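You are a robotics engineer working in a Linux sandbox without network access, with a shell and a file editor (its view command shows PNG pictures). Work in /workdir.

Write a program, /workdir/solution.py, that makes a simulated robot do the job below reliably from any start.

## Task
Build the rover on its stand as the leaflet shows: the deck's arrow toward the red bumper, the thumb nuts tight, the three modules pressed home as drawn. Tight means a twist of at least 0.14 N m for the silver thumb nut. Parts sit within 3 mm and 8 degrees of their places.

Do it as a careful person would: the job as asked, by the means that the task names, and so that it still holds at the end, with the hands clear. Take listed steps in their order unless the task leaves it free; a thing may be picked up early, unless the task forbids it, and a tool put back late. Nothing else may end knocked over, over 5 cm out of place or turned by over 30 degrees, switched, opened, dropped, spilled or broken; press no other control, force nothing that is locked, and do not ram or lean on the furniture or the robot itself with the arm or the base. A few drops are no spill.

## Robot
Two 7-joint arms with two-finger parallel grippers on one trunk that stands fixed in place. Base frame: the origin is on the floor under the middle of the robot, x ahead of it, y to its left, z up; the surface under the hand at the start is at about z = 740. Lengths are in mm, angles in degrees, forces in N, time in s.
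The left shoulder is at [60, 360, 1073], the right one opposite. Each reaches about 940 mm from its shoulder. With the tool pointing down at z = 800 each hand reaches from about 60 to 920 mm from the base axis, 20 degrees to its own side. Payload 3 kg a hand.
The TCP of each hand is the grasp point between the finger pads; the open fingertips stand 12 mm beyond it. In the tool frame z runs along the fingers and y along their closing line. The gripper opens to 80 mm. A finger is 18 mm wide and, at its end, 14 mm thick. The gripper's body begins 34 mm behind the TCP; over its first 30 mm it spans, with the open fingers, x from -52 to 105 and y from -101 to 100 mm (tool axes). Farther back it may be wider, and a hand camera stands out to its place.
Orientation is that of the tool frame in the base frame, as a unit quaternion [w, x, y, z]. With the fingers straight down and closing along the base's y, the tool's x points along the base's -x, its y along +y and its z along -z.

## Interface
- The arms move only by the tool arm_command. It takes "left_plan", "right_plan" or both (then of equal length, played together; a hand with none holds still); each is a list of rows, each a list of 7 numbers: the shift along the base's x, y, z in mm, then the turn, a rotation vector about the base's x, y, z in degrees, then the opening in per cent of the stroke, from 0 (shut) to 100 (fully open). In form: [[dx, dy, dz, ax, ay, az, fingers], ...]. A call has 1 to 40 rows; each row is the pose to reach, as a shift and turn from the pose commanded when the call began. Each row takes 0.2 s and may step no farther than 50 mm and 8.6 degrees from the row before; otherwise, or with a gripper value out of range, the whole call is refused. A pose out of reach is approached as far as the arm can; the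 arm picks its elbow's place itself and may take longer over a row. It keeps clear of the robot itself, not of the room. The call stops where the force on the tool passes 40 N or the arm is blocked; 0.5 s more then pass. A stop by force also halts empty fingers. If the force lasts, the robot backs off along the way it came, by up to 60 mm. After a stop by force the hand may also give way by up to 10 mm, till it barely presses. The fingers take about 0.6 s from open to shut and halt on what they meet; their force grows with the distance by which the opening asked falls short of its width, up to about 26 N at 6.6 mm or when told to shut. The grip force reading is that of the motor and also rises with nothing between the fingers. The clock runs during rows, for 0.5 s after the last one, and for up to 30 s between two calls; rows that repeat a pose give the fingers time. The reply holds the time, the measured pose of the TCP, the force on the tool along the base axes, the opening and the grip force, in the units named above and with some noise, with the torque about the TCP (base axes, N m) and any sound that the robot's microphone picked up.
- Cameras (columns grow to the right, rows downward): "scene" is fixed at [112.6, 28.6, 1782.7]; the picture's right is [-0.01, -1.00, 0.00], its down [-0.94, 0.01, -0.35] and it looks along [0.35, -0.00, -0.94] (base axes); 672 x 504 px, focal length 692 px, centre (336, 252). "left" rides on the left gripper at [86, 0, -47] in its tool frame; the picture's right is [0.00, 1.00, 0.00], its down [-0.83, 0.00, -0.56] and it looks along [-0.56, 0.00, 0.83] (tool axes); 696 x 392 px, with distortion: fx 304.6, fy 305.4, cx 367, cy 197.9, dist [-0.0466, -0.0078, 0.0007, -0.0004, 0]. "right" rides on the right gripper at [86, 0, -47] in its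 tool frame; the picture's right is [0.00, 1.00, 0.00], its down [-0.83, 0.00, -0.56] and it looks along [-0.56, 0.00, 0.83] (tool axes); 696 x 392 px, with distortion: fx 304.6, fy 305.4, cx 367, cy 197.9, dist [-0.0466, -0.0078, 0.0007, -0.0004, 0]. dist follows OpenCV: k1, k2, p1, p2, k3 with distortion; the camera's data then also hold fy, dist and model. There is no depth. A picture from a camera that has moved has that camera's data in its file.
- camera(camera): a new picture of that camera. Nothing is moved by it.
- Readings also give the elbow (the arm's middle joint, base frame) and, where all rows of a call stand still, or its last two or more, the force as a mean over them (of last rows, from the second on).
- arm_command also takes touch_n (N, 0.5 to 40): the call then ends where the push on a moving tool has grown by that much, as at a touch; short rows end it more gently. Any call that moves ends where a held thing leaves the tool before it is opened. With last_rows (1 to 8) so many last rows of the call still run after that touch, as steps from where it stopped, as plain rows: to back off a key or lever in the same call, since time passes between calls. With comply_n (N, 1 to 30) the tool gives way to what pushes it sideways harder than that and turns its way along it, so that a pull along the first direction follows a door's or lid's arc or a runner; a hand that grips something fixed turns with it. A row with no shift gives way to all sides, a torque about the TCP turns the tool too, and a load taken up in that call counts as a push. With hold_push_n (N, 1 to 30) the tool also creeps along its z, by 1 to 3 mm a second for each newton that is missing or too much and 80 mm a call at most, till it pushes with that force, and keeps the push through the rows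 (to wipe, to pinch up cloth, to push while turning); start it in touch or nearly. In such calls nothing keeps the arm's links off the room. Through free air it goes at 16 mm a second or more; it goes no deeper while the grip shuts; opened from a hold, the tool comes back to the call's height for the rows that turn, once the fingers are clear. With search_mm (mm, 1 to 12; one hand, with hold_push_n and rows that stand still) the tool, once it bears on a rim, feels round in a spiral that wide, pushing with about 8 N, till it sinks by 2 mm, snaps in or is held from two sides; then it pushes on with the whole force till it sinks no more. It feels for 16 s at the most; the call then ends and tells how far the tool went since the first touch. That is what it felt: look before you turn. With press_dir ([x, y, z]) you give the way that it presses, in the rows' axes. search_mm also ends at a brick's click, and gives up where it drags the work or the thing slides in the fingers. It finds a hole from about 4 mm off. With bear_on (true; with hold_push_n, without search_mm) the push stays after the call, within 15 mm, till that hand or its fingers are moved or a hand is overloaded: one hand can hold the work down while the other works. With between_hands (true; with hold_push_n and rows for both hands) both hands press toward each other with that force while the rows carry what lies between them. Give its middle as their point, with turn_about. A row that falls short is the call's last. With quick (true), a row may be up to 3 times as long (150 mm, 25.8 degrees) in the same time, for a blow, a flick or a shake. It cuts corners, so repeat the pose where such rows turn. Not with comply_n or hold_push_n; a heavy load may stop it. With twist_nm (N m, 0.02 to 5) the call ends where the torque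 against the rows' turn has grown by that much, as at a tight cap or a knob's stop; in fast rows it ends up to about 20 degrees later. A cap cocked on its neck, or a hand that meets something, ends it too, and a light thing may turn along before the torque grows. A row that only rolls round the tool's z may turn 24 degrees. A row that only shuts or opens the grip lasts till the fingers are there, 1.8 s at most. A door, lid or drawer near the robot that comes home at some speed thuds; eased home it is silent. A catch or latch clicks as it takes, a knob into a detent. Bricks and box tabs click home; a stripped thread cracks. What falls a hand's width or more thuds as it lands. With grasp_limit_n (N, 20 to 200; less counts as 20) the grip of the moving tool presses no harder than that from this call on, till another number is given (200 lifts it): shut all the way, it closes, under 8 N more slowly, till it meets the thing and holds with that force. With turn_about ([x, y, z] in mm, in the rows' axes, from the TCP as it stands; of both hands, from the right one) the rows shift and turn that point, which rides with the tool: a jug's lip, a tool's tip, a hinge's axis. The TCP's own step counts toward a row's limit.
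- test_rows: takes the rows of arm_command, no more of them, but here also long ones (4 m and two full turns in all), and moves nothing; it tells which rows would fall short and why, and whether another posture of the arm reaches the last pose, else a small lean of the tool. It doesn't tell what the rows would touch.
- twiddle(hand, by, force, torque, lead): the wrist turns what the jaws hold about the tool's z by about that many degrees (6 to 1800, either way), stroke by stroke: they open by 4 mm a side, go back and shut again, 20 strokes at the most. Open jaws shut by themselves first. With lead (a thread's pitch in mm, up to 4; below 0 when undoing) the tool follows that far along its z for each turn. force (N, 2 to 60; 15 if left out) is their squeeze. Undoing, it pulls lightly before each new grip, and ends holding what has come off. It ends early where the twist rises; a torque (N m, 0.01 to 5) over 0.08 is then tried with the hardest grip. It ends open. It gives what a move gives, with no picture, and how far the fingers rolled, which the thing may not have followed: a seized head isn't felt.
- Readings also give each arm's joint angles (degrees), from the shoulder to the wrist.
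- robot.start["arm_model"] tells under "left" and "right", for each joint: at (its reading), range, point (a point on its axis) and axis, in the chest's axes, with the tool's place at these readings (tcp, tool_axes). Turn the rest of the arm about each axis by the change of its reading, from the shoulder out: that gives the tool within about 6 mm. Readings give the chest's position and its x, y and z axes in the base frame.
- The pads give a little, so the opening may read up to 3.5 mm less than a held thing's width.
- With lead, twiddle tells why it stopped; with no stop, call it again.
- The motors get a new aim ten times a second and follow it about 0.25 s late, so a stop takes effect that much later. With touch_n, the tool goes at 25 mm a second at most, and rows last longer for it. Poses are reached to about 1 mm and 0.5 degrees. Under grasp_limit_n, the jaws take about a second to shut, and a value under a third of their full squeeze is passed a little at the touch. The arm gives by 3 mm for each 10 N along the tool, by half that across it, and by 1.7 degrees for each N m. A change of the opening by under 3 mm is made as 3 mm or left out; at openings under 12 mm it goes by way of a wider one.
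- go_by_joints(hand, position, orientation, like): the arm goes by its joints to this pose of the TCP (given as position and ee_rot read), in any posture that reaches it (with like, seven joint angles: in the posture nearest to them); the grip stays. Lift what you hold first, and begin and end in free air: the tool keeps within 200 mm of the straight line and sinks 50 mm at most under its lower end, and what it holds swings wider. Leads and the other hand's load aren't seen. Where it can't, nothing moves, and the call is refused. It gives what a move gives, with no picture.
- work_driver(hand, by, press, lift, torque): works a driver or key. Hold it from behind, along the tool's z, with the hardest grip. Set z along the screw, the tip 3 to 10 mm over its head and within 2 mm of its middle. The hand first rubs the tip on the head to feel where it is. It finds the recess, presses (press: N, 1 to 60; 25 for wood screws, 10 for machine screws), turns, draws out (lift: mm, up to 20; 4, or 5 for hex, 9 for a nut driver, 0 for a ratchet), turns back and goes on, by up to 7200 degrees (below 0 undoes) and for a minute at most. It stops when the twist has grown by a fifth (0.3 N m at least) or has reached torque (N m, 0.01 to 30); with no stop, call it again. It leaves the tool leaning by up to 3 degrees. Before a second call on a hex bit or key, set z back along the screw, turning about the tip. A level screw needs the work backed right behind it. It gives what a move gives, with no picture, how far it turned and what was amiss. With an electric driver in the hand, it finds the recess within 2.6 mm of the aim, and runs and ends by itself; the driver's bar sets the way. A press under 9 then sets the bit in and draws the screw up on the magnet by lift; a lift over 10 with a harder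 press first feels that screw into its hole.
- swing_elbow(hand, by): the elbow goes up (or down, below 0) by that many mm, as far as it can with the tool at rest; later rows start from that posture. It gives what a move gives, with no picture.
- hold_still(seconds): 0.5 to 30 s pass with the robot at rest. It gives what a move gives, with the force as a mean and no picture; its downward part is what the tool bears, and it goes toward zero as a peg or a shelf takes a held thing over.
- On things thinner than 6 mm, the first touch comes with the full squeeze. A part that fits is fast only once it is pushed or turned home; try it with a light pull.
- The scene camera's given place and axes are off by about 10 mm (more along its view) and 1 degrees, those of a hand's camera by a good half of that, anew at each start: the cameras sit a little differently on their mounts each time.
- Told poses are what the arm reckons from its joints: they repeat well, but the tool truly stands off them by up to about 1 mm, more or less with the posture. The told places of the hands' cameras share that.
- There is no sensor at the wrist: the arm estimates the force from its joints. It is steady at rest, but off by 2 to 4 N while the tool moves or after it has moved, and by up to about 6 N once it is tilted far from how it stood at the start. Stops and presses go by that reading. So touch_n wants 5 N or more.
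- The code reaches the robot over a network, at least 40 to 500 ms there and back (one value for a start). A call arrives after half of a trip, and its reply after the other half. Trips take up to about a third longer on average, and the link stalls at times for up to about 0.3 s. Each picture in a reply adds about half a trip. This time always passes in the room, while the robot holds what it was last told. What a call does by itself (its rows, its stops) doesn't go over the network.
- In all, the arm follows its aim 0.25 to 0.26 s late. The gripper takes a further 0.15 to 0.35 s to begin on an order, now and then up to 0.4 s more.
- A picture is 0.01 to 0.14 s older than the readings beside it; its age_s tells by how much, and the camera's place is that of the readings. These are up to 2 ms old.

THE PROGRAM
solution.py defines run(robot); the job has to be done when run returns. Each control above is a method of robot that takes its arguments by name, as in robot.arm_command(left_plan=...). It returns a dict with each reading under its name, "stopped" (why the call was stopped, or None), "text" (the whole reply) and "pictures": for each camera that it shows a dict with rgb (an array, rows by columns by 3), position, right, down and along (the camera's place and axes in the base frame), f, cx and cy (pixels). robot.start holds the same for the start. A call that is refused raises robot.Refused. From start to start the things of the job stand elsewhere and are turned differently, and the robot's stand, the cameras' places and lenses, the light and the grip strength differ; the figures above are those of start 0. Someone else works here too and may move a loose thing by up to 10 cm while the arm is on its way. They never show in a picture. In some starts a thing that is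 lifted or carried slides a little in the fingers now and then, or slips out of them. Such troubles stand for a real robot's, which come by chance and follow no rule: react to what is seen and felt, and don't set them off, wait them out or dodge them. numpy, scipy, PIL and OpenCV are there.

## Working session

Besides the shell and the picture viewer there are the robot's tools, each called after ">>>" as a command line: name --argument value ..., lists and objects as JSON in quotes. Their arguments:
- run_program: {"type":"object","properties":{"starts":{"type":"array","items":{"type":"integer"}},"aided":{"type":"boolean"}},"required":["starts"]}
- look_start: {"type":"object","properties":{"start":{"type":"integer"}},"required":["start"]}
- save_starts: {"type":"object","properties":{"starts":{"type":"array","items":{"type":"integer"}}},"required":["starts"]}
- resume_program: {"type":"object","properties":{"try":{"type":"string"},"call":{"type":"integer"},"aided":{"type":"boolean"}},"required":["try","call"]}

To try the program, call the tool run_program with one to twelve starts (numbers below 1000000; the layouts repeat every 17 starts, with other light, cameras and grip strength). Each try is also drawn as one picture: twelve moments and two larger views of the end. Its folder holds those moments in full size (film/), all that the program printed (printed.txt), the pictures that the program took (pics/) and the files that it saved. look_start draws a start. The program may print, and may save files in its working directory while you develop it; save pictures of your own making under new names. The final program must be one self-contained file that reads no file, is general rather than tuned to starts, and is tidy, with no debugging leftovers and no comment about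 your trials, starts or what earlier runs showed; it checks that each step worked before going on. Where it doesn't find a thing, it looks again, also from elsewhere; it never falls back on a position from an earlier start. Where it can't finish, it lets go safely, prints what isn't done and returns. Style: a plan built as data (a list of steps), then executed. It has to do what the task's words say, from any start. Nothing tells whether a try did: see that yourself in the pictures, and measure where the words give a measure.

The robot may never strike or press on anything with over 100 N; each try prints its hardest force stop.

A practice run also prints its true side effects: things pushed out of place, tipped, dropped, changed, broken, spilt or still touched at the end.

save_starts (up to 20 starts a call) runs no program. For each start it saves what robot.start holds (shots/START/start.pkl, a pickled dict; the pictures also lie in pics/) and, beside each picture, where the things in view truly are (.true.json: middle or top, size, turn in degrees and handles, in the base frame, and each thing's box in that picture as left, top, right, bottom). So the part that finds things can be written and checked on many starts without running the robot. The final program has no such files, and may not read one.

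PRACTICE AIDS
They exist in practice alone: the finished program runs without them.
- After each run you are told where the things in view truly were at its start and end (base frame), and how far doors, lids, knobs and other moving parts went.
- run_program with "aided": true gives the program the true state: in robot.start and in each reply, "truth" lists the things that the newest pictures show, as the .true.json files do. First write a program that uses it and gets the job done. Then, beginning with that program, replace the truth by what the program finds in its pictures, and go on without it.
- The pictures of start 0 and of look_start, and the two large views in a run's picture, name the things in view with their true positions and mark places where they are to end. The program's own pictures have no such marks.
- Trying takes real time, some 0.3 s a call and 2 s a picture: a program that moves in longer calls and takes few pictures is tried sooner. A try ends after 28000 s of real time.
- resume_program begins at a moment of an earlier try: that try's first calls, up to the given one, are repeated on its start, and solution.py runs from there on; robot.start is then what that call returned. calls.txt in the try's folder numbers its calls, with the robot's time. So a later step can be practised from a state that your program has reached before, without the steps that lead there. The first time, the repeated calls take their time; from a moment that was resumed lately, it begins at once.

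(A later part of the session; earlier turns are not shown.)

```bash
cd /workdir/dev; cat src/f_arm.py src/h_scene.py src/i_hands.py | cut -c1-170
```

```text
# ---------------------------------------------------------------- the arms

class Linkage:
    """The kinematics of one arm, for many postures at once."""

    def __init__(self, start, side):
        model, chest = start["arm_model"][side], pose(start["chest position"], np.transpose(start["chest axes"]))
        self.zero, self.points = np.array(model["at"]), outward(chest, model["point"])
        self.axes = unit(model["axis"]) @ chest[:3, :3].T
        self.tool = tool_pose(start, side)
        self.low, self.high = np.array(model["range"], float).T
        self.low[3], self.low[5], self.high[3] = 27, -26, 176

    def forward(self, joints):
        """Tool poses, wrist places, and how the tools move with each joint (in units of 200 mm and of radians)."""
        axes, at, spins, pivots = np.eye(3)[None], np.zeros((len(joints), 3)), [], []
        for axis, point, change in zip(self.axes, self.points, np.radians(joints - self.zero).T[..., None, None]):
            pivots.append(at + axes @ point)
            cross = np.cross(np.eye(3), axis)
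            axes = axes @ (np.eye(3) + np.sin(change) * cross + (1 - np.cos(change)) * (cross @ cross))
            spins.append(axes @ axis)
            at = pivots[-1] - axes @ point
        tools, spins = pose(at, axes) @ self.tool, np.stack(spins, 1)
        sweeps = np.cross(spins, tools[:, None, :3, 3] - np.stack(pivots, 1)) / 200
        return tools, pivots[5], np.concatenate([sweeps, spins], 2)

    def solve(self, tools):
        """Elbow-up postures for tool poses, their wrist places, and their strain: from 0, infinite out of reach."""
        wrists = tools[:, :3, 3] - 200 * tools[:, :3, 2] - self.points[0]
        bearing = np.degrees(np.arctan2(wrists[:, 1], wrists[:, 0]))
        yaw = np.degrees(np.arctan2(-tools[:, 1, 0] - tools[:, 0, 1], tools[:, 1, 1] - tools[:, 0, 0]))
        way = np.sign(self.axes[0, 2])
        joints = np.tile([0.0, 15, 0, 120, 0, 45, 0], (len(tools), 1))
        joints[:, 0], joints[:, 6] = way * bearing, way * (bearing - yaw)
        ease = np.array([1, 1, 0.05, 1, 1, 1, 1])[:, None]
        for _ in range(10):
            reached, wrists, rates = self.forward(joints)
            miss = difference(reached, tools) / np.repeat([200, np.degrees(1)], 3)
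            push = np.linalg.solve(rates.swapaxes(1, 2) @ (ease * rates) + 1e-3 * np.eye(6), miss[..., None])
            change = np.degrees(ease * rates @ push)[..., 0]
            joints += change * np.minimum(1, 25 / (abs(change).max(1, keepdims=True) + 1e-9))
        middle = (self.low[6] + self.high[6]) / 2
        joints[:, 6] = (joints[:, 6] - middle + 180) % 360 + middle - 180
        room = np.minimum(joints - self.low, self.high - joints).min(1)
        strain = ramp(room, 25, 6) ** 2 + ramp(abs(joints[:, 4]), 45, 130) + ramp(abs(joints[:, 2]), 10, 30)
        fine = (room > 6) & (length(miss) < 0.01) & (abs(joints[:, 4]) < 130) & (abs(joints[:, 2]) < 30)
        return joints, wrists, np.where(fine, strain, np.inf)


def tool_pose(readings, side):
    w, x, y, z = readings[side + "_ee_rot"]
    return pose(readings[side + "_position"], Rotation.from_quat([x, y, z, w]).as_matrix())


def tool_axes(yaw, lean=0):
    """Fingers down; the camera looks toward yaw, and more steeply as lean grows."""
    return turn(yaw * Z) @ turn((180 + lean) * Y)


def backed_off(tools, far):
    return tools @ pose(-far * Z)


class Setback(Exception):
    """Something didn't go as planned and has to be tried anew, after a look round the spot if one is given."""

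    def __init__(self, message, spot=None):
        super().__init__(message)
        self.spot = spot


class Arm:
    """One arm with its hand, its camera and what it holds. Its poses are in the frame that it has been given."""

    def __init__(self, robot, side):
        self.robot, self.side, self.outside = robot, side, 1 if side == "left" else -1
        self.linkage = Linkage(robot.start, side)
        self.reply, self.commanded, self.jaws = robot.start, tool_pose(robot.start, side), STROKE
        self.mount = inverse(self.commanded) @ camera_pose(robot.start["pictures"][side])
        self.frame, self.correction = np.eye(4), np.eye(4)
        self.load, self.held, self.barred = None, np.eye(4), []

    def reading(self, name):
        return np.array(self.reply[f"{self.side}_{name}"], float)

    @property
    def tool(self):
        return inverse(self.frame) @ tool_pose(self.reply, self.side)

    @property
    def aim(self):
        return inverse(self.frame) @ self.commanded

    def strain(self, tools):
        """How awkward these tool poses are for this arm; infinite where it can't take them."""
        _, wrists, strain = self.linkage.solve(self.frame @ tools)
        ends = np.array([wrists, (self.frame @ tools)[:, :3, 3]])
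        crossing = np.max(-self.outside * ends[..., 1], 0)
        other_arm = length(ends[..., :2] - self.linkage.points[0, :2] * (1, -1)).min(0)
        folded = length(wrists - self.linkage.points[1])
        along, _, high = inward(self.frame, wrists).T
        fine = (crossing < 280) & (high > 165) & (along < WALL - 95) & (other_arm > 235) & (wrists[:, 0] > 120)
        strain = strain + ramp(crossing, 0, 280) ** 2 + ramp(high, 215, 165) + ramp(other_arm, 300, 235)
        strain += ramp(folded, 280, 220) + ramp(wrists[:, 0], 200, 120)
        for mm, degrees in (apart(refused, tools) for refused in self.barred):
            strain += 6 * ramp(mm, 160, 80) * ramp(degrees, 60, 15)
        return np.where(fine, strain, np.inf)

    def play(self, poses, jaws=None, **guards):
        """Takes the tool through poses, with one opening or one for each; tells whether it went all the way."""
        openings = np.broadcast_to(np.clip(self.jaws if jaws is None else jaws, 0, STROKE), len(poses))
        for first in range(0, len(poses), 40):
            part = self.frame @ np.array(poses[first:first + 40])
            rows = np.c_[difference(self.commanded, part), 100 * openings[first:first + 40] / STROKE]
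            self.reply = self.robot.arm_command(**{f"{self.side}_plan": rows.tolist()}, **guards)
            self.commanded, self.jaws = part[-1], rows[-1, 6] * STROKE / 100
            if self.reply["stopped"] or "out of reach" in self.reply["text"]:
                self.commanded = tool_pose(self.reply, self.side)
                return False
        return True

    def slide(self, goal, step=35, **guards):
        """Goes straight to a pose, so many mm a row, and slower at the end."""
        six = difference(self.aim, goal)
        count = int(np.ceil(max(length(six[:3]) / step, length(six[3:]) / 7, 1)))
        shares = np.r_[np.arange(1, count), count - 0.3, count] / count
        return self.play(stepped(self.aim, shares[:, None] * six), **guards)

    def set_jaws(self, opening):
        if abs(opening - self.jaws) > 1:
            self.play([self.aim] * 2, opening)
        return self.reading("opening")

    def grip(self, limit=200):
        self.play([self.aim] * 2, 0, grasp_limit_n=limit)
        return self.reading("opening")

    def heard(self, sound):
        return any(line.startswith("heard") and sound in line for line in self.reply["text"].splitlines())

    def posture(self, goal):
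        joints = self.linkage.solve((self.frame @ goal)[None])[0]
        return np.clip(joints[0], self.linkage.low + 2, self.linkage.high - 2)

    def swing(self, goal, like=None):
        """Goes to a pose by the joints, and ends with the elbow up; tells whether the robot found a way."""
        target, like = self.frame @ goal, self.posture(goal) if like is None else like
        x, y, z, w = Rotation.from_matrix(target[:3, :3]).as_quat().tolist()
        try:
            self.reply = self.robot.go_by_joints(hand=self.side, position=target[:3, 3].tolist(),
                                                 orientation=[w, x, y, z], like=like.tolist())
        except self.robot.Refused:
            return False
        self.commanded = target
        if self.reply["stopped"] or max(apart(self.tool, goal)) > 4:
            self.commanded = tool_pose(self.reply, self.side)
            raise Setback(f"the {self.side} hand was stopped on its way")
        return True

    def cross(self, goal):
        """Swings to a pose, in short hops where the robot finds no long way; a pose that it won't take is barred."""
        if self.swing(goal):
            return True
        postures = np.linspace(self.reading("joint angles"), self.posture(goal), 6)[1:-1]
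        for number, (hop, posture) in enumerate(zip(inverse(self.frame) @ self.linkage.forward(postures)[0], postures)):
            if (self.swing(hop, posture) or number < 2 and self.slide(hop, 20)) and self.swing(goal):
                return True
        self.barred.append(goal)
        return False

    def settle(self, goal, within=0.3, **guards):
        """Creeps to a pose till the tool is measured there; the aim then differs by what the joints stick."""
        free = self.slide(goal, 6, **guards)
        for _ in range(4):
            miss = difference(self.tool, goal)
            if not free or length(self.reading("wrist_force")) > 9 or not within < length(miss[:3] * (1, 1, 0.5)) < 3:
                break
            free = self.play([stepped(self.aim, 0.7 * miss)])
        return free and apart(self.tool, goal)[0] < 2

    def sink(self, lowest, lag=2.6):
        """Lowers the tool to a height, or till it lags behind its aim, as it does by 3 mm for each 10 N."""
        free = self.tool[2, 3] - self.aim[2, 3]
        while self.tool[2, 3] > lowest and self.tool[2, 3] - self.aim[2, 3] < free + lag:
            if not self.slide(moved(self.aim, -np.clip(self.tool[2, 3] - lowest, 1, lag + 0.4) * Z), 3):
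                break

    def eyes(self, tools):
        return (tools @ self.mount @ self.correction)[..., :3, 3]

    def viewpoint(self, spot, far, axes):
        """The tool pose, with these axes, from which the camera looks at a spot."""
        camera = self.mount @ self.correction
        return pose(spot - axes @ outward(camera, (0, -0.1 * far, far)), axes)

    def pause(self, seconds):
        self.reply = self.robot.hold_still(seconds=seconds)

    def look(self):
        self.pause(0.5)
        picture = self.robot.camera(camera=self.side)["pictures"][self.side]
        return View(picture, self.mount, self.reading("opening")).placed(self.frame, self.correction)


# ---------------------------------------------------------------- what lies where

class Thing:
    """One part: where and how well it was last seen, how often it was set aside, its seat, and whether it is fast there."""

    def __init__(self, kind, where, sure=1.0):
        self.kind, self.pose, self.sure = kind, where, sure
        self.stopovers, self.seat, self.fast = 0, None, False

    @property
    def body(self):
        return self.kind.shape, self.pose

    @property
    def spot(self):
        return outward(self.pose, self.kind.shape.middle)


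class Scene:
    """The fixed bodies on the table, the parts that have been found, and leads: where to look for the others."""

    def __init__(self, surroundings=()):
        self.fixed, self.things, self.leads = [(FIXTURES, np.eye(4)), (RAILS, np.eye(4)), *surroundings], [], []
        self.shunned, self.reliefs = [], {}
        self.ground = Relief(BARE_BENCH.layers, self.shunned).plus(self.fixed)

    def bodies(self, but=None):
        return self.fixed + [thing.body for thing in self.things if thing is not but]

    def relief(self, but=None):
        bodies = self.bodies(but)[len(self.fixed):]
        key = np.array([where for _, where in bodies]).tobytes()
        if key not in self.reliefs:
            self.reliefs = dict([*self.reliefs.items(), (key, self.ground.plus(bodies))][-2:])
        return self.reliefs[key]

    def loose(self, kind):
        return [thing for thing in self.things if thing.kind is kind and thing.seat is None]

    def seated(self, seat):
        return next((thing for thing in self.things if thing.seat is seat), None)

    def missing(self):
        return [kind for kind in KINDS.values() if sum(thing.kind is kind for thing in self.things) < kind.count]

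    def neighbours(self, thing):
        """The loose parts next to one, the nearest first, that haven't been set aside often."""
        gaps = {other: other.kind.shape.distance(inward(other.pose, outward(thing.pose, thing.kind.skin))).min()
                for other in self.things if other is not thing and other.seat is None and other.stopovers < 3}
        return [other for other in sorted(gaps, key=gaps.get) if gaps[other] < 35]

    def obstacles(self, seat):
        """The loose parts that lie on the rover, or where a seat's part is to be."""
        return [thing for thing in self.things if thing.seat is None and (
            np.all(abs(thing.spot - (0, 0, PLATE_TOP + 100)) < (125, 60, 100))
            or seat.kind.shape.distance(inward(seat.pose, outward(thing.pose, thing.kind.skin))).min() < 3)]

    def lose(self, thing):
        self.things.remove(thing)
        self.leads.insert(0, (thing.spot, 130))

    def distance(self, spot):
        """How far a spot is from the nearest known part."""
        return min([thing.kind.shape.distance(inward(thing.pose, [spot]))[0] for thing in self.things], default=np.inf)

    def explain(self, spots, views, any_kind=False):
        """Looks for parts at spots; where a kind then has one too many, its least sure one goes. Gives the spots left."""
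        for spot in list(spots):
            if self.missing() and self.distance(spot) > 9:
                kinds = [kind for kind in KINDS.values() if kind in self.missing() or any_kind and self.loose(kind)]
                finding = identify(spot, kinds, views, self.bodies(), self.relief())
                if finding:
                    surplus = finding.kind not in self.missing()
                    self.things.append(Thing(finding.kind, finding.pose, merit(finding)))
                    if surplus:
                        weakest = min(self.loose(finding.kind), key=lambda thing: thing.sure)
                        self.things.remove(weakest)
                        spots = [weakest.spot] + spots
        return [spot for spot in spots if self.distance(spot) > 9]

    def update(self, views, centre=0 * X, radius=1000):
        """Checks the loose parts round a place against new pictures, and looks there for those that are missing."""
        for thing in [thing for thing in self.things if thing.seat is None and length(thing.spot - centre) < radius]:
            finding = confirm(thing.kind, thing.pose, views, self.bodies(thing))
            if finding and credible(finding):
                thing.pose, thing.sure = finding.pose, merit(finding)
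            elif finding:
                self.things.remove(thing)
                self.leads.append((thing.spot, 40))
        spots = self.explain(odd_spots(views, self.bodies(), centre, radius)[:50], views)
        spots = self.explain(self.explain(spots[:5], views, any_kind=True), views)
        self.leads = [(spot, 40) for spot in spots[:3]] + self.leads if self.missing() else []


# ---------------------------------------------------------------- moving, looking, taking and leaving

# Where each hand looks on its own side of the table: x, y, and the camera's yaw and lean.
SURVEY = [(150, -60, -70, 5), (380, -30, -60, 10), (360, -140, 0, 28), (200, -140, 0, 12), (50, -140, 0, 28),
          (20, 0, 80, -12), (180, -130, 90, 10), (330, 20, 100, 10), (370, 90, 160, 28), (210, 90, 180, 16),
          (50, 100, 180, 28), (230, -60, 170, 48)]


def hand_points(arm, tools):
    """Points on the hand and its load, for each tool pose."""
    points = [carried(tools, PALM_SHELL), finger_points(tools, arm.reading("opening"))]
    return np.concatenate(points + ([carried(tools @ arm.held, arm.load.kind.skin)] if arm.load else []), 1)


class Hands:
    """The two arms at the table, of which one works at a time."""

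    def __init__(self, robot):
        self.arms, self.scene, self.working = [Arm(robot, "left"), Arm(robot, "right")], None, None
        self.refused = robot.Refused

    def rest_pose(self, arm):
        return inverse(arm.frame) @ pose((400, 400 * arm.outside, 1200), tool_axes(0))

    def lookout(self, arm, ahead=520, aside=220):
        return inverse(arm.frame) @ pose((ahead, aside * arm.outside, 1120), tool_axes(0, 18))

    def by_turn(self):
        """The arms, the one at work first."""
        return sorted(self.arms, key=lambda arm: arm is not self.working)

    def nearer_arm(self, spot):
        return max(self.arms, key=lambda arm: arm.outside * outward(arm.frame, spot)[1] + 160 * (arm is self.working))

    def retire(self):
        if self.working:
            self.travel(self.working, self.rest_pose(self.working))
        self.working = None

    def travel(self, arm, goal, opening=None):
        """Takes the hand up, across and down to a pose, as low as is clear of everything; the jaws are set aloft."""
        if arm is not self.working:
            self.retire()
            self.working = arm
        relief, shares = self.scene.relief(arm.load).wider[15], np.linspace(0, 1, 30)[:, None]
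        near = abs(arm.posture(goal) - arm.reading("joint angles")).max() < 12
        for rise in range(0, 260, 12):
            level = min(arm.aim[2, 3], goal[2, 3]) + rise
            first, last = (moved(end, max(level - end[2, 3], 0) * Z) for end in (arm.aim, goal))
            if near:
                way = stepped(first, shares * difference(first, last))
            else:
                joints = arm.reading("joint angles") + (arm.posture(first) - arm.posture(arm.aim) + 180) % 360 - 180
                way = inverse(arm.frame) @ arm.linkage.forward(joints + shares * (arm.posture(last) - joints))[0]
            if headroom(relief, hand_points(arm, way)).min() > (6 if near else 24):
                break
        free = apart(arm.aim, first)[0] < 1 or arm.slide(first, 25 if arm.load else 35)
        free = free and (arm.slide(last, 20) if near else arm.cross(last))
        if free and opening is not None:
            arm.set_jaws(opening)
        if not (free and (apart(last, goal)[0] < 1 or arm.slide(goal, 14))):
            raise Setback(f"the {arm.side} hand was stopped on its way")

    def observe(self, arm, spot, eyes=(), then=None, fars=(150, 190, 240), but=None):
        """A picture of a spot from where nothing hides it, and from another side than the given eyes."""
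        tools = np.array([arm.viewpoint(spot, far, tool_axes(yaw, lean))
                          for far in fars for yaw in range(0, 360, 15) for lean in (-16, 0, 14, 28)])
        relief, sights = self.scene.relief(but), arm.eyes(tools) - spot
        costs = arm.strain(tools) + length(sights) / 60 + 3 * ramp(angle(sights, Z), 32, 60)
        costs += 20 * ramp(headroom(relief.wider[15], hand_points(arm, tools)), 25, 10)
        for shift in 8 * directions(6) * (1, 1, 0):
            costs += 0.6 * (clearance(relief, spot + shift + np.linspace(0.08, 0.9, 40)[:, None] * sights[:, None]) < 0)
        for eye in eyes:
            costs += 3 * ramp(angle(sights, eye - spot), 50, 10)
        postures = arm.linkage.solve(arm.frame @ tools)[0]
        costs += abs(postures - (arm.reading("joint angles") if then is None else arm.posture(then))).max(1) / 150
        if np.isinf(costs.min()):
            raise Setback(f"the {arm.side} hand can't get a look at the place")
        self.travel(arm, tools[costs.argmin()])
        return arm.look()

    def look_round(self, spot, count, fars, but=None):
        arm, views = self.nearer_arm(spot), []
        arm.set_jaws(STROKE)
        for _ in range(count):
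            views.append(self.observe(arm, spot, [view.eye for view in views], fars=fars, but=but))
        return views

    def sweep(self, arm, turned=0):
        """Pictures of one hand's side of the table."""
        views = []
        for x, y, yaw, lean in SURVEY:
            spot, leans = np.array([-arm.outside * x, y, 15]), lean + np.array([0, -8, 8, -16, 16, -28, 28])
            tools = np.array([arm.viewpoint(spot, 230, tool_axes(90 - arm.outside * yaw + turned + more, tilt))
                              for more in (0, 25, -25) for tilt in leans])
            clear = headroom(self.scene.relief().wider[15], hand_points(arm, tools)) > 25
            for tool in tools[clear & (arm.strain(tools) < 1.5)][:1]:
                self.travel(arm, tool)
                arm.set_jaws(STROKE)
                views.append(arm.look())
        return views

    def refind(self, thing, views):
        """Corrects a part's pose from new pictures; one that isn't there any more is struck off."""
        kind, others = thing.kind, self.scene.bodies(thing)
        finding = confirm(kind, thing.pose, views, others)
        if not (finding and credible(finding) and finding.share > 0.62):
            finding = identify(thing.spot, [kind], views, others, self.scene.relief(thing)) or finding
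        if not (finding and (credible(finding) or kind.round and plausible(finding))):
            self.scene.lose(thing)
            raise Setback(f"the {kind.name} isn't where it was")
        thing.pose = likest(kind, thing.pose, finding.pose)
        if kind.round and abs(thing.pose[2, 2]) > np.cos(np.radians(7)):
            thing.pose = likest(kind, thing.pose, pose(thing.pose[:3, 3], turn(180 * X * (thing.pose[2, 2] < 0))))

    def take(self, thing, transfer):
        """Looks at a part from two sides, grasps it as planned and lifts it."""
        arm, kind, planned, (_, tool, opening) = transfer.arm, thing.kind, thing.pose, transfer.pick
        ready = backed_off(tool, 50)
        views = [self.observe(arm, thing.spot, [arm.eyes(ready)], ready, but=thing)]
        arm.set_jaws(opening)
        self.travel(arm, ready)
        self.refind(thing, views + [arm.look()])
        shifts = np.array(list(itertools.product((0, -1, 1, -2, 2), (0, -0.8, 0.8), (0, -0.7, -1.4, -2.1))))
        tools = thing.pose @ inverse(planned) @ tool @ pose(shifts)
        relief = self.scene.relief(thing)
        costs = crowding(relief, tools, opening) + 0.6 * length(shifts)
        mm, degrees = apart(planned, thing.pose)
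        if mm > 8 or degrees > 12 or np.isinf(costs.min()):
            raise Setback(f"the {kind.name} lies otherwise than it seemed")
        tool = tools[costs.argmin()]
        self.scene.shunned.append(tool)
        if not (arm.settle(backed_off(tool, 20), 0.7) and arm.settle(tool, 0.5, touch_n=14)):
            raise Setback(f"the fingers met something beside the {kind.name}", thing.spot)
        arm.load = thing
        width = arm.grip()
        arm.held = moved(transfer.held, inward(arm.tool, tools[0, :3, 3]) * (1, 0, 1))
        if not -3.6 < width - transfer.width < 1.5:
            self.let_go(arm, opening)
            raise Setback(f"the jaws missed the {kind.name}", thing.spot)
        out = moved(arm.aim, way_out(kind, thing.pose, tool, width, relief))
        if not arm.play([stepped(arm.aim, share * difference(arm.aim, out)) for share in (0.3, 0.6, 1)]
                        + [moved(out, rise * Z) for rise in (5, 12, 20)]):
            raise Setback(f"the {kind.name} didn't come up", thing.spot)
        self.scene.shunned.pop()

    def let_go(self, arm, opening):
        """Opens the jaws and draws them back."""
        if arm.load:
            arm.load.pose, arm.load = arm.tool @ arm.held, None
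        arm.set_jaws(opening)
        arm.play([backed_off(arm.aim, back) for back in (3, 8, 16, 27, 40, 50)])

    def study_load(self, arm):
        """Takes a picture and corrects from it how the load sits in the fingers."""
        view, kind = arm.look(), arm.load.kind
        if view.opening < 4:
            raise Setback(f"the {kind.name} has slipped out")
        others = [(shape, inverse(view.tool) @ where) for shape, where in self.scene.bodies(arm.load)]
        view.placed(view.told_tool, arm.correction)
        firm = fit(kind.shape, arm.held, [view], others, (0.2, 0.5, 1, 0.4, 0.6, 0.4), (5, 3, 2))
        slid = fit(kind.shape, arm.held, [view], others, (3, 0.5, 3, 3, 10, 0.5), (16, 11, 7, 4, 3, 2))
        arm.held = slid[0] if slid[1] > firm[1] + 0.1 else firm[0]
        return view.placed(arm.frame, arm.correction)

    def set_down(self, arm, put):
        """Stands the load on the bench, with the tool about as planned."""
        self.travel(arm, moved(put.tool, 22 * Z))
        self.study_load(arm)
        thing, relief = arm.load, self.scene.relief(arm.load)
        down = min(headroom(relief, outward(arm.aim @ arm.held, thing.kind.skin)) + 0.6,
                   headroom(relief, finger_points(arm.aim[None], put.opening))[0] - 0.5)
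        arm.slide(moved(arm.aim, -down * Z), 5, touch_n=12)
        self.let_go(arm, put.opening)
        thing.pose = toppled(thing.kind, thing.pose, relief)

    def set_aside(self, arm):
        """Leaves the load, as it is held now, at a free place or else where it came from."""
        kind, relief = arm.load.kind, self.scene.relief(arm.load)
        stops = [(number, stop) for number, rest in enumerate(kind.steady_rests)
                 for stop in stops_for(kind, rest, arm.tool[:3, 3], relief, 40)]
        dislikes, stops = map(np.array, zip(*stops, (8, arm.load.pose)))
        tools = moved(stops @ inverse(arm.held), np.array([0, 2, 5, 9, 16])[:, None, None] * Z)
        costs = slant(-tools[..., 2, 2]) + np.arange(5)[:, None] ** 1.5 + dislikes
        reach, = best_reaches(relief, [arm], tools.reshape(1, -1, 4, 4), arm.reading("opening")[None], costs.reshape(1, -1))
        if np.isinf(reach.cost[0]):
            raise Setback(f"there is no place to set the {kind.name} down")
        self.set_down(arm, Reach(*(column[0] for column in reach)))

    def drag(self, thing):
        """Drags a part that no hand can grasp into the open, under the fingertips; tells whether there was a way."""
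        way = best_drag(thing.kind, thing.pose, self.scene.relief(thing), self.by_turn())
        if way:
            _, arm, tool, opening, shift = way
            self.travel(arm, backed_off(tool, 50), opening)
            self.scene.shunned.append(tool)
            if arm.settle(moved(tool, 3.5 * Z), 0.7, touch_n=10):
                arm.sink(tool[2, 3] - 2, 1.2)
                arm.slide(moved(arm.aim, shift), 4, touch_n=14)
                thing.pose = moved(thing.pose, shift)
            arm.slide(moved(arm.tool, 4 * Z), 4)
            self.let_go(arm, opening)
        return bool(way)

    def recover(self):
        """After a setback: brings the working hand into free air, with nothing in it."""
        arm = self.working
        if not arm:
            return
        arm.pause(1.5)
        if arm.load and arm.reading("opening") < 4:
            arm.load.pose = lowered(arm.load.kind, arm.tool @ arm.held, self.scene.relief(arm.load))
            self.scene.lose(arm.load)
            arm.load = None
        if arm.load and apart(arm.tool @ arm.held, arm.load.pose)[0] < 5:
            self.let_go(arm, arm.reading("opening") + 6)
        if headroom(self.scene.relief(arm.load).wider[15], hand_points(arm, arm.tool[None]))[0] < 20:
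            arm.slide(moved(arm.tool, 45 * Z) if arm.load else backed_off(arm.tool, 35), 8)
        if arm.load:
            self.study_load(arm)
            self.set_aside(arm)

    def withdraw(self):
        """Leaves whatever is held on the bench, and takes the hands away."""
        for _ in range(3):
            try:
                self.recover()
                return self.retire()
            except (Setback, self.refused) as trouble:
                print(f"take the hands away: {trouble}")
```

```bash
cd /workdir/dev; cat src/z_dev.py 2>/dev/null || cat z_dev.py; cat sm.sh L; ls ../runs | tail -12
```

```text
# ================================================================ development wrapper
import pickle, time, os, sys, traceback, glob
np.set_printoptions(precision=1, suppress=True, linewidth=200)
cv2.setNumThreads(1)
_OUT = open('log.txt', 'w'); _T0 = time.time(); _N = [0]; _TS = [0]
def say(*a): print(f'#{_N[0]}', *a, file=_OUT, flush=True)
def fmt(p): return f"({p[0,3]:.1f},{p[1,3]:.1f},{p[2,3]:.1f} t{angle(p[:3,2],Z):.0f})"
def six(a, b): return ' '.join(f'{v:.1f}' for v in difference(a, b))
class Spy:
    def __init__(s, r): s.r = r; s.start = r.start; s.Refused = r.Refused
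    def __getattr__(s, name):
        def call(**k):
            t = time.time()
            try: r = getattr(s.r, name)(**k)
            except s.Refused as e: say('REFUSED', name, e); raise
            _N[0] += 1; _TS[0] = r.get('time_s', _TS[0])
            h = k.get('hand') or ('left' if 'left_plan' in k else 'right' if 'right_plan' in k else None)
            extra = [l[:170] for l in r['text'].split('\n') if not l.startswith(('left_', 'right_', 'chest', 'time_s', 'stops so far', 'left joints allow', 'right joints allow'))]
            if h: say('  .', name[:3], h[0], len(k.get(h + '_plan', [])), r[h + '_position'], 'F', r[h + '_wrist_force'], 'M', r[h + '_wrist_torque'], 'op', r[h + '_opening'], r[h + '_finger_force'], f"q{np.array(r[h + '_joint angles']).astype(int).tolist()} {time.time() - t:.1f}s")
            if h and extra: say('  NOTE', extra)
            return r
        return call
def wrap(owner, name, after=None, before=None):
    f = owner[name] if isinstance(owner, dict) else getattr(owner, name)
    def g(*a, **k):
        m = before(*a, **k) if before else None
        r = f(*a, **k)
        if after: after(r, m, *a, **k)
        return r
    g.__name__ = name
    owner.__setitem__(name, g) if isinstance(owner, dict) else setattr(owner, name, g)
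_B = [None]; os.makedirs('views', exist_ok=True)
def things(b): return [(t.kind.name, t.pose, t.seat and t.seat.name, t.stopovers, t.fast) for t in b.scene.things] if b.scene else []
def _look(v, m, arm):
    d = {k: x for k, x in v.__dict__.items() if k != 'rgb'}
    pickle.dump(dict(view=d, png=cv2.imencode('.png', v.rgb)[1], side=arm.side, things=things(_B[0]), load=arm.load and _B[0].scene.things.index(arm.load), held=arm.held, frame=arm.frame, correction=arm.correction), open(f'views/{_N[0]}.pkl', 'wb')); say('  look')
wrap(Arm, 'look', _look)
wrap(Hands, 'take', before=lambda s, t, tr: say('TAKE', t.kind.name, fmt(t.pose), f"{tr.arm.side} c{tr.cost:.1f} w{tr.width:.0f} op{tr.pick.opening:.0f}/{tr.put.opening:.0f} {angle(tr.pick.tool[:3,2],-Z):.0f}/{angle(tr.put.tool[:3,2],-Z):.0f} ->", fmt(tr.put.tool @ tr.held)))
wrap(Hands, 'refind', lambda r, m, s, t, v: say(' refind', six(m, t.pose)), lambda s, t, v: t.pose)
wrap(Hands, 'study_load', lambda r, m, s, a: say(' held', six(m, a.held)), lambda s, a: a.held)
wrap(Builder, 'follow_board', lambda r, m, s, *a: m is not s.arms[0].frame and say('REANCHOR', six(np.eye(4), inverse(m) @ s.arms[0].frame)), lambda s, *a: s.arms[0].frame)
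wrap(Builder, 'locate_seat', lambda r, m, s, seat, *a: say(' seat', six(seat.pose, r)))
wrap(Hands, 'drag', lambda r, m, s, t: say('DRAG', t.kind.name, r, fmt(m), fmt(t.pose)), lambda s, t: t.pose)
wrap(Arm, 'sink', lambda r, m, a, low, *x: say(f' sink {a.load and a.load.kind.name} above {a.tool[2,3] - low:.1f}', fmt(a.tool @ a.held), 'F', a.reading('wrist_force')))
wrap(Builder, 'push', lambda r, m, s, a, limit, low: say(f' push {limit} snap {r} above {a.tool[2,3] - low - 2:.1f}', 'F', a.reading('wrist_force')))
wrap(Builder, 'stroke', lambda r, m, s, a, t, a0, a1, *x: say(f' stroke {a1 - a0} twist {r[1]:.2f}', fmt(r[0])))
wrap(Arm, 'settle', lambda r, m, a, g, *x, **k: say('  settle', r, _N[0] - m, six(g, a.tool)), lambda *a, **k: _N[0])
wrap(globals(), 'confirm', lambda r, m, k, w, *a, **kw: say('  confirm', k.name, r and f'{r.score:.2f}/{r.share:.2f} {six(w, r.pose)}'))
wrap(globals(), 'identify', lambda r, m, spot, *a: say('  identify', spot, r and f'{r.kind.name} {r.score:.2f}/{r.share:.2f} {fmt(r.pose)}'))
wrap(globals(), 'fit', lambda r, m, sh, st, *a, **k: sys._getframe(2).f_code.co_name not in ('search', 'confirm') and say('  fit', sys._getframe(2).f_code.co_name, f'{r[1]:.2f}', six(st, r[0])))
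_print = print
def print(*a, **k):
    if 'file' not in k: say('PRINT', *a)
    _print(*a, **k)
def checkpoint(b, n):
    arms = [{k: x for k, x in a.__dict__.items() if k not in ('robot', 'linkage', 'reply', 'load')} | dict(link=a.linkage.__dict__) for a in b.arms]
    extra = {k: v for k, v in b.__dict__.items() if k not in ('arms', 'scene', 'working')}
    pickle.dump(dict(step=n, arms=arms, extra=extra, working=b.working and b.working.side, things=things(b), fixed=[([tuple(x) for x in s.solids], s.step, p) for s, p in b.scene.fixed[2:]]), open(f'ck{_N[0]}.pkl', 'wb'))
def restore(robot, f):
    d = pickle.load(open(f, 'rb')); b = Builder.__new__(Builder); b.arms = []; b.__dict__.update(d['extra'])
    for x in d['arms']:
        a = Arm.__new__(Arm); a.linkage = Linkage.__new__(Linkage); a.linkage.__dict__.update(x.pop('link')); a.__dict__.update(x, robot=robot, reply=robot.start, load=None); b.arms.append(a)
    b.working = next((a for a in b.arms if a.side == d['working']), None)
    b.scene = Scene([(Shape([Solid(*x) for x in s], st), p) for s, st, p in d['fixed']])
    for n, p, seat, so, *fast in d['things']:
        t = Thing(KINDS[n], p); t.fast = any(fast); t.stopovers = so; t.seat = next((s for s in SEATS if s.name == seat), None); b.scene.things.append(t)
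    return b, d['step']
RESUME, UNTIL, ONLY = None, 99, None
_attempt, _run, _Builder_init = attempt, run, Builder.__init__
def attempt(b, step, *a, **k):
    _B[0] = b; n = [s.name for s in PLAN].index(step.name) if step.name in [s.name for s in PLAN] else -1
    if n == UNTIL: checkpoint(b, n)
    if n >= UNTIL: return True
    say('STEP', n, step.name, f'sim {_TS[0]:.0f} real {time.time() - _T0:.0f} cpu {time.process_time():.0f}')
    if b.scene and n >= 0: checkpoint(b, n)
    return _attempt(b, step, *a, **k)
def run(robot):
    robot = Spy(robot)
    try:
        if RESUME:
            b, n = restore(robot, RESUME); _B[0] = b; _N[0] = int(RESUME.split('ck')[-1][:-4])
            if callable(ONLY): ONLY(b)
            else:
                for step in [PLAN[k] for k in ONLY] if ONLY else PLAN[n:]:
                    if not attempt(b, step) and step.needed: break
                b.withdraw()
        else: _run(robot)
    except Exception: say('CRASH', traceback.format_exc()); raise
    import resource
    say('END', f'sim {_TS[0]:.0f} real {time.time() - _T0:.0f} cpu {time.process_time():.0f} mem {resource.getrusage(0).ru_maxrss >> 10}')
#!/usr/bin/env bash
for d in /workdir/runs/*$1_start*; do echo "== $(basename $d) $(grep -E ' END ' $d/log.txt | cut -c1-60) grip $(grep '  \. ' $d/log.txt | grep -oP 'op \S+ \K\S+' | sort -n | tail -20 | head -1) takes $(grep -c TAKE $d/log.txt)"; grep -E 'PRINT|CRASH|REFUSED|REANCHOR|Error|NOTE' $d/log.txt | grep -v "NOTE \['heard: snap'\]" | cut -c1-${2:-130} | head -${3:-25}; done
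#!/usr/bin/env bash
awk -v a=$2 -v b=$3 '{n=substr($1,2)+0} n>=a&&n<=b' /workdir/runs/*${1%/*}_start${1#*/}/log.txt | sed -E 's/ M \[[^]]*\]//; s/, /,/g; s/ [0-9.]+s$//' | cut -c1-150
014_start5
014_start6
015_start13
015_start14
015_start15
015_start16
015_start17
015_start2
015_start4
015_start5
015_start7
015_start9
```

```bash
cd /workdir/dev; for s in 2 4 5 7 9 13 14 15 16 17; do echo "== $s"; awk '/STEP 22/{p=1} p' ../runs/015_start$s/log.txt | grep -E 'STEP 2[246-8]|push|PRINT|TAKE|NOTE|REANC' | sed -E 's/ sim.*//; s/NOTE \[.heard: snap.\]/SNAP/' | cut -c1-110 | head -32; done
```

```text
== 2
#938 STEP 22 place the controller
#938 TAKE controller (249.6,-93.1,18.4 t4) right c1.8 w21 op26/35 10/8 -> (80.0,0.0,80.4 t0)
#972  push 19 snap False above 1.5 F [ 9.7 -7.  19.4]
#977  push 31 snap False above -2.2 F [  8.4 -11.1  25.6]
#1001  push 31 snap False above -0.3 F [ 0.3 -9.6 29.3]
== 4
#1040 STEP 22 place the controller
#1040 TAKE controller (453.6,-120.8,10.2 t4) right c2.1 w21 op35/35 16/15 -> (80.0,0.0,80.4 t0)
#1078   SNAP
#1079  push 19 snap True above -1.2 F [ 3.6 -6.6 14.9]
#1094 STEP 24 place the motor driver
#1094 TAKE motor driver (318.8,-100.3,18.2 t31) right c1.3 w40 op54/54 16/15 -> (-78.0,-0.0,81.0 t0)
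#1130  push 19 snap False above 0.2 F [ 2.5  1.3 19. ]
#1137  push 31 snap False above -0.1 F [ 3.   2.7 33.9]
#1153 PRINT place the motor driver: the motor driver doesn't sit in its place
#1154 TAKE motor driver (-77.5,0.8,82.8 t8) left c0.1 w40 op54/54 8/0 -> (-78.0,0.0,81.0 t0)
#1179  push 19 snap False above 13.2 F [ 0.   0.6 19.8]
#1188  push 21 snap False above 12.7 F [-1.8  2.1 21.8]
#1210   SNAP
#1211  push 23 snap True above -0.3 F [ 3.6  3.8 20.3]
#1216 STEP 26 place the range sensor
#1216 TAKE range sensor (430.1,-54.5,6.7 t92) right c9.3 w46 op60/60 9/7 -> (-70.0,-149.0,14.0 t90)
#1238 TAKE range sensor (-70.0,-148.8,14.0 t90) right c5.0 w46 op60/60 45/45 -> (0.0,-0.0,120.0 t0)
#1273   SNAP
#1274  push 19 snap True above 0.3 F [ 3.8  4.3 14.5]
#1279 STEP 27 press the range sensor
#1279 STEP 28 check the rover
#1302 PRINT The rover is built.
== 5
#1113 STEP 22 place the controller
#1113 TAKE controller (310.3,-163.4,17.4 t0) right c0.2 w21 op35/35 8/7 -> (80.0,-0.0,80.4 t0)
#1149   SNAP
#1150  push 19 snap True above -2.8 F [ 0.3 -6.1 15.2]
#1155 STEP 24 place the motor driver
#1155 TAKE motor driver (230.3,-53.3,17.5 t30) right c0.7 w40 op54/54 23/8 -> (-78.0,0.0,81.0 t0)
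#1195  push 19 snap False above 0.6 F [ 2.2  2.4 18.7]
#1203  push 31 snap False above -2.1 F [ 1.2  9.2 27.8]
#1218 PRINT place the motor driver: the motor driver doesn't sit in its place
#1219 TAKE motor driver (-81.5,0.6,86.3 t21) right c0.3 w40 op54/54 14/7 -> (-78.0,0.0,81.0 t0)
#1251   SNAP
#1252  push 19 snap True above -0.2 F [-0.2 -0.7 17.3]
#1257 STEP 26 place the range sensor
#1257 TAKE range sensor (414.9,-105.6,6.6 t92) right c6.8 w46 op60/60 2/0 -> (153.9,-164.0,14.0 t90)
#1266 PRINT place the range sensor: the range sensor isn't where it was
#1283 TAKE range sensor (506.3,-123.4,6.2 t91) right c6.7 w46 op60/60 2/0 -> (-52.9,-167.7,14.0 t90)
#1296   NOTE ['heard: thud', 'stopped (right hand): the held thing left the tool; the commanded pose is now th
#1296 PRINT place the range sensor: the right hand was stopped on its way
#1313 TAKE range sensor (333.6,-57.7,14.0 t94) right c8.6 w30 op44/44 5/0 -> (146.3,-166.5,14.0 t90)
#1332 TAKE range sensor (145.3,-166.1,14.0 t90) right c4.2 w46 op60/60 45/45 -> (0.0,-0.0,120.0 t0)
#1369  push 19 snap False above 3.3 F [ 2.3  1.5 21.1]
#1376  push 31 snap False above -0.3 F [ 3.4  0.2 32.3]
#1381 STEP 27 press the range sensor
#1397   SNAP
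#1398  push 31 snap True above 3.5 F [-1.4  5.4 15.2]
#1403 STEP 28 check the rover
#1433 PRINT The rover is built.
== 7
#907 STEP 22 place the controller
#907 TAKE controller (282.0,-60.7,16.3 t46) right c3.0 w53 op67/58 23/23 -> (80.0,0.0,80.4 t0)
#940  push 19 snap False above 5.2 F [-2.6 -3.3 20.3]
#950  push 31 snap False above -3.1 F [ -3.2 -10.1  30.4]
#965 PRINT place the controller: the controller doesn't sit in its place
#966 TAKE controller (83.6,0.1,82.6 t11) right c0.2 w21 op35/35 11/0 -> (80.0,0.0,80.4 t0)
#1001  push 19 snap False above 1.0 F [-2.5 -3.8 19.7]
#1003   SNAP
#1004  push 31 snap True above -3.4 F [ 0.8 -4.9 18.7]
#1009 STEP 24 place the motor driver
#1009 TAKE motor driver (122.3,-84.4,18.1 t1) left c1.5 w40 op54/54 21/23 -> (-78.0,0.0,81.0 t0)
#1042   SNAP
#1043  push 19 snap True above -0.5 F [ 3.6 -0.8 16. ]
#1048 STEP 26 place the range sensor
#1048 TAKE range sensor (429.4,-88.1,6.9 t91) right c7.8 w46 op51/60 2/0 -> (-32.4,-158.2,14.0 t90)
#1072 TAKE range sensor (-32.6,-158.3,14.0 t90) right c4.2 w46 op60/60 45/45 -> (0.0,-0.0,120.0 t0)
#1103  push 19 snap False above 6.0 F [ 0.3  3.8 20.4]
#1123  push 21 snap False above 7.7 F [-2.6  0.5 21.2]
#1145  push 23 snap False above 3.8 F [ 2.1  3.1 23.5]
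#1151   SNAP
#1152  push 31 snap True above 0.4 F [ 2.5  2.5 32.5]
#1157 STEP 27 press the range sensor
#1157 STEP 28 check the rover
#1180 PRINT check the rover: the wheel drive isn't where it was
#1325 TAKE wheel drive (83.9,25.4,53.7 t73) right c13.0 w59 op73/73 19/6 -> (-44.3,-150.3,31.5 t90)
#1343   NOTE ['stopped in row 6 (right hand): the held thing left the tool; the commanded pose is now the meas
#1343 PRINT check the rover: the right hand was stopped on its way
#1511 PRINT check the rover: the wheel drive isn't where it was
#1707 PRINT check the rover: the wheel drive isn't where it was
#1707 PRINT Not done: check the rover
== 9
#883 STEP 22 place the controller
#883 TAKE controller (285.4,-95.6,21.6 t1) right c0.1 w21 op35/35 1/0 -> (80.0,0.0,80.4 t0)
#916   SNAP
#917  push 19 snap True above 0.1 F [ 0.1 -0.4 16.4]
#922 STEP 24 place the motor driver
#922 TAKE motor driver (209.5,-60.2,18.4 t1) right c0.3 w40 op54/54 1/0 -> (-78.0,0.0,81.0 t0)
#957  push 19 snap False above 3.1 F [ 4.2  3.3 19.1]
#959   SNAP
#960  push 31 snap True above 0.4 F [ 5.5  4.3 20.3]
#965 STEP 26 place the range sensor
#965 TAKE range sensor (368.0,-96.2,14.8 t91) right c7.8 w46 op60/60 3/0 -> (148.1,-168.5,14.0 t90)
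#986 TAKE range sensor (147.6,-169.3,14.0 t90) right c4.6 w46 op60/60 45/45 -> (0.0,-0.0,120.0 t0)
#1013  push 19 snap False above 4.2 F [ 0.9  3.3 20.3]
#1015   SNAP
#1016  push 31 snap True above 1.0 F [ 3.6  6.3 20.2]
#1021 STEP 27 press the range sensor
#1021 STEP 28 check the rover
#1046 PRINT The rover is built.
== 13
#960 STEP 22 place the controller
#960 TAKE controller (455.1,-28.7,10.2 t1) right c0.1 w21 op35/35 1/0 -> (80.0,0.0,80.4 t0)
#995  push 19 snap False above 0.3 F [ 3.3 -8.5 19.1]
#998  push 31 snap False above -2.2 F [  1.5 -11.5  23.1]
#1032  push 31 snap False above 0.5 F [ -0.5 -10.   26.7]
== 14
#1109 STEP 22 place the controller
#1109 TAKE controller (285.2,-95.5,21.8 t1) right c0.7 w21 op35/35 15/15 -> (80.0,0.0,80.4 t0)
#1142   SNAP
#1143  push 19 snap True above 0.3 F [ 0.9 -0.4 14.8]
#1148 STEP 24 place the motor driver
#1148 TAKE motor driver (193.3,-106.9,18.0 t30) left c1.2 w40 op54/54 22/8 -> (-78.0,0.0,81.0 t0)
#1180   SNAP
#1181  push 19 snap True above -0.3 F [ 3.2  2.3 13.7]
#1186 STEP 26 place the range sensor
#1186 TAKE range sensor (-338.6,-126.6,14.0 t90) left c11.1 w46 op51/60 22/23 -> (-58.1,-158.5,14.0 t90)
#1203   NOTE ['stopped (left hand): the held thing left the tool; the commanded pose is now the measured one']
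#1203 PRINT place the range sensor: the left hand was stopped on its way
#1220 TAKE range sensor (-343.5,-127.2,13.6 t97) left c10.6 w46 op60/60 15/23 -> (-0.9,-168.9,14.0 t90)
#1239 TAKE range sensor (-1.3,-169.0,14.0 t90) left c8.2 w46 op60/60 0/0 -> (-3.9,-165.8,14.0 t90)
#1257   NOTE ["stopped in row 6 (left hand): the force on the tool changed by as much as was asked; the comman
#1259 TAKE range sensor (-3.6,-165.9,14.0 t90) right c5.1 w46 op60/60 45/45 -> (0.0,0.0,120.0 t0)
#1295  push 19 snap False above 3.5 F [ 0.9  6.9 20.6]
#1300   SNAP
#1301  push 31 snap True above -1.0 F [ 2.2  6.4 29.6]
#1306 STEP 27 press the range sensor
#1306 STEP 28 check the rover
#1320 PRINT The rover is built.
== 15
#1039 STEP 22 place the controller
#1039 TAKE controller (260.3,-99.0,18.1 t3) right c2.2 w21 op40/35 3/0 -> (80.0,0.0,80.4 t0)
#1070  push 19 snap False above 1.9 F [-1.6 -8.9 20.9]
#1075  push 31 snap False above 0.0 F [ -2.2 -14.3  31.5]
#1090 PRINT place the controller: the controller isn't where it was
#1181 TAKE controller (82.1,-0.1,85.2 t11) left c0.2 w21 op35/35 11/0 -> (80.0,0.0,80.4 t0)
#1212  push 19 snap False above 2.0 F [ 2.7 -4.1 19.7]
#1219  push 31 snap False above -2.1 F [  2.1 -12.7  26.5]
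#1243  push 31 snap False above 5.3 F [ -3.6 -12.3  31.6]
== 16
#978 STEP 22 place the controller
#978 TAKE controller (217.1,90.9,9.6 t1) right c2.7 w53 op67/67 1/0 -> (-1.2,-165.0,17.3 t0)
#998 TAKE controller (-0.9,-164.7,17.3 t0) right c0.1 w21 op35/35 0/0 -> (80.0,0.0,80.4 t0)
#1005 PRINT place the controller: the controller isn't where it was
#1022 TAKE controller (-0.8,-165.3,18.0 t1) right c0.1 w21 op35/35 1/0 -> (80.0,0.0,80.4 t0)
#1057  push 19 snap False above 0.8 F [-0.3 -6.5 20.4]
#1061  push 31 snap False above -2.4 F [  0.6 -10.9  25.3]
#1076   SNAP
#1077  push 31 snap True above 5.8 F [-0.1 -1.3 13.1]
#1082 STEP 24 place the motor driver
#1082 TAKE motor driver (412.0,-21.0,9.9 t1) right c0.8 w40 op54/54 7/7 -> (-78.0,-0.0,81.0 t0)
#1114  push 19 snap False above 2.6 F [-0.3  1.3 20. ]
#1116   SNAP
#1117  push 31 snap True above -0.6 F [ 2.2  3.3 19.9]
#1122 STEP 26 place the range sensor
#1122 TAKE range sensor (302.5,-66.8,17.1 t101) right c6.8 w46 op60/60 11/0 -> (-82.7,-168.0,14.0 t90)
#1144 TAKE range sensor (-82.2,-168.1,14.0 t90) right c4.3 w46 op60/60 45/45 -> (0.0,-0.0,120.0 t0)
#1173  push 19 snap False above 3.2 F [ 1.8  3.6 20.9]
#1176   SNAP
#1177  push 31 snap True above -0.1 F [ 3.5  3.7 25.4]
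#1182 STEP 27 press the range sensor
#1182 STEP 28 check the rover
#1196 PRINT The rover is built.
== 17
#1086 STEP 22 place the controller
#1086 TAKE controller (-104.1,-158.1,17.3 t0) right c0.1 w21 op35/35 0/0 -> (80.0,0.0,80.4 t0)
#1094 PRINT place the controller: the controller isn't where it was
#1111 TAKE controller (-101.6,-155.7,18.4 t2) right c0.1 w21 op35/35 2/0 -> (80.0,0.0,80.4 t0)
#1138  push 19 snap False above 7.6 F [-0.2 -5.4 21.2]
#1157   SNAP
#1158  push 21 snap True above 1.3 F [ 7.4 -4.5 17.6]
#1163 STEP 24 place the motor driver
#1163 TAKE motor driver (227.0,-64.7,18.4 t30) right c0.8 w40 op54/54 23/8 -> (-78.0,0.0,81.0 t0)
#1199   SNAP
#1200  push 19 snap True above 0.9 F [ 5.6  1.7 16.8]
#1205 STEP 26 place the range sensor
#1205 TAKE range sensor (272.3,113.5,7.6 t92) right c7.6 w30 op44/44 2/0 -> (-32.8,-157.9,14.0 t90)
#1228 TAKE range sensor (-34.2,-156.6,14.0 t90) right c4.2 w46 op60/60 45/45 -> (0.0,-0.0,120.0 t0)
#1257  push 19 snap False above 6.9 F [-2.6  0.6 21. ]
#1276  push 21 snap False above 4.8 F [-2.2  2.  21.9]
#1283  push 31 snap False above -2.7 F [ 0.7  0.5 23.5]
#1299 PRINT place the range sensor: the range sensor isn't where it was
#1315 TAKE range sensor (3.7,0.4,124.3 t10) right c0.0 w46 op60/60 2/8 -> (0.0,0.0,120.0 t0)
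#1346   SNAP
#1347  push 19 snap True above 1.3 F [ 2.6 -2.7 16.6]
#1352 STEP 27 press the range sensor
#1352 STEP 28 check the rover
#1383 PRINT The rover is built.
```

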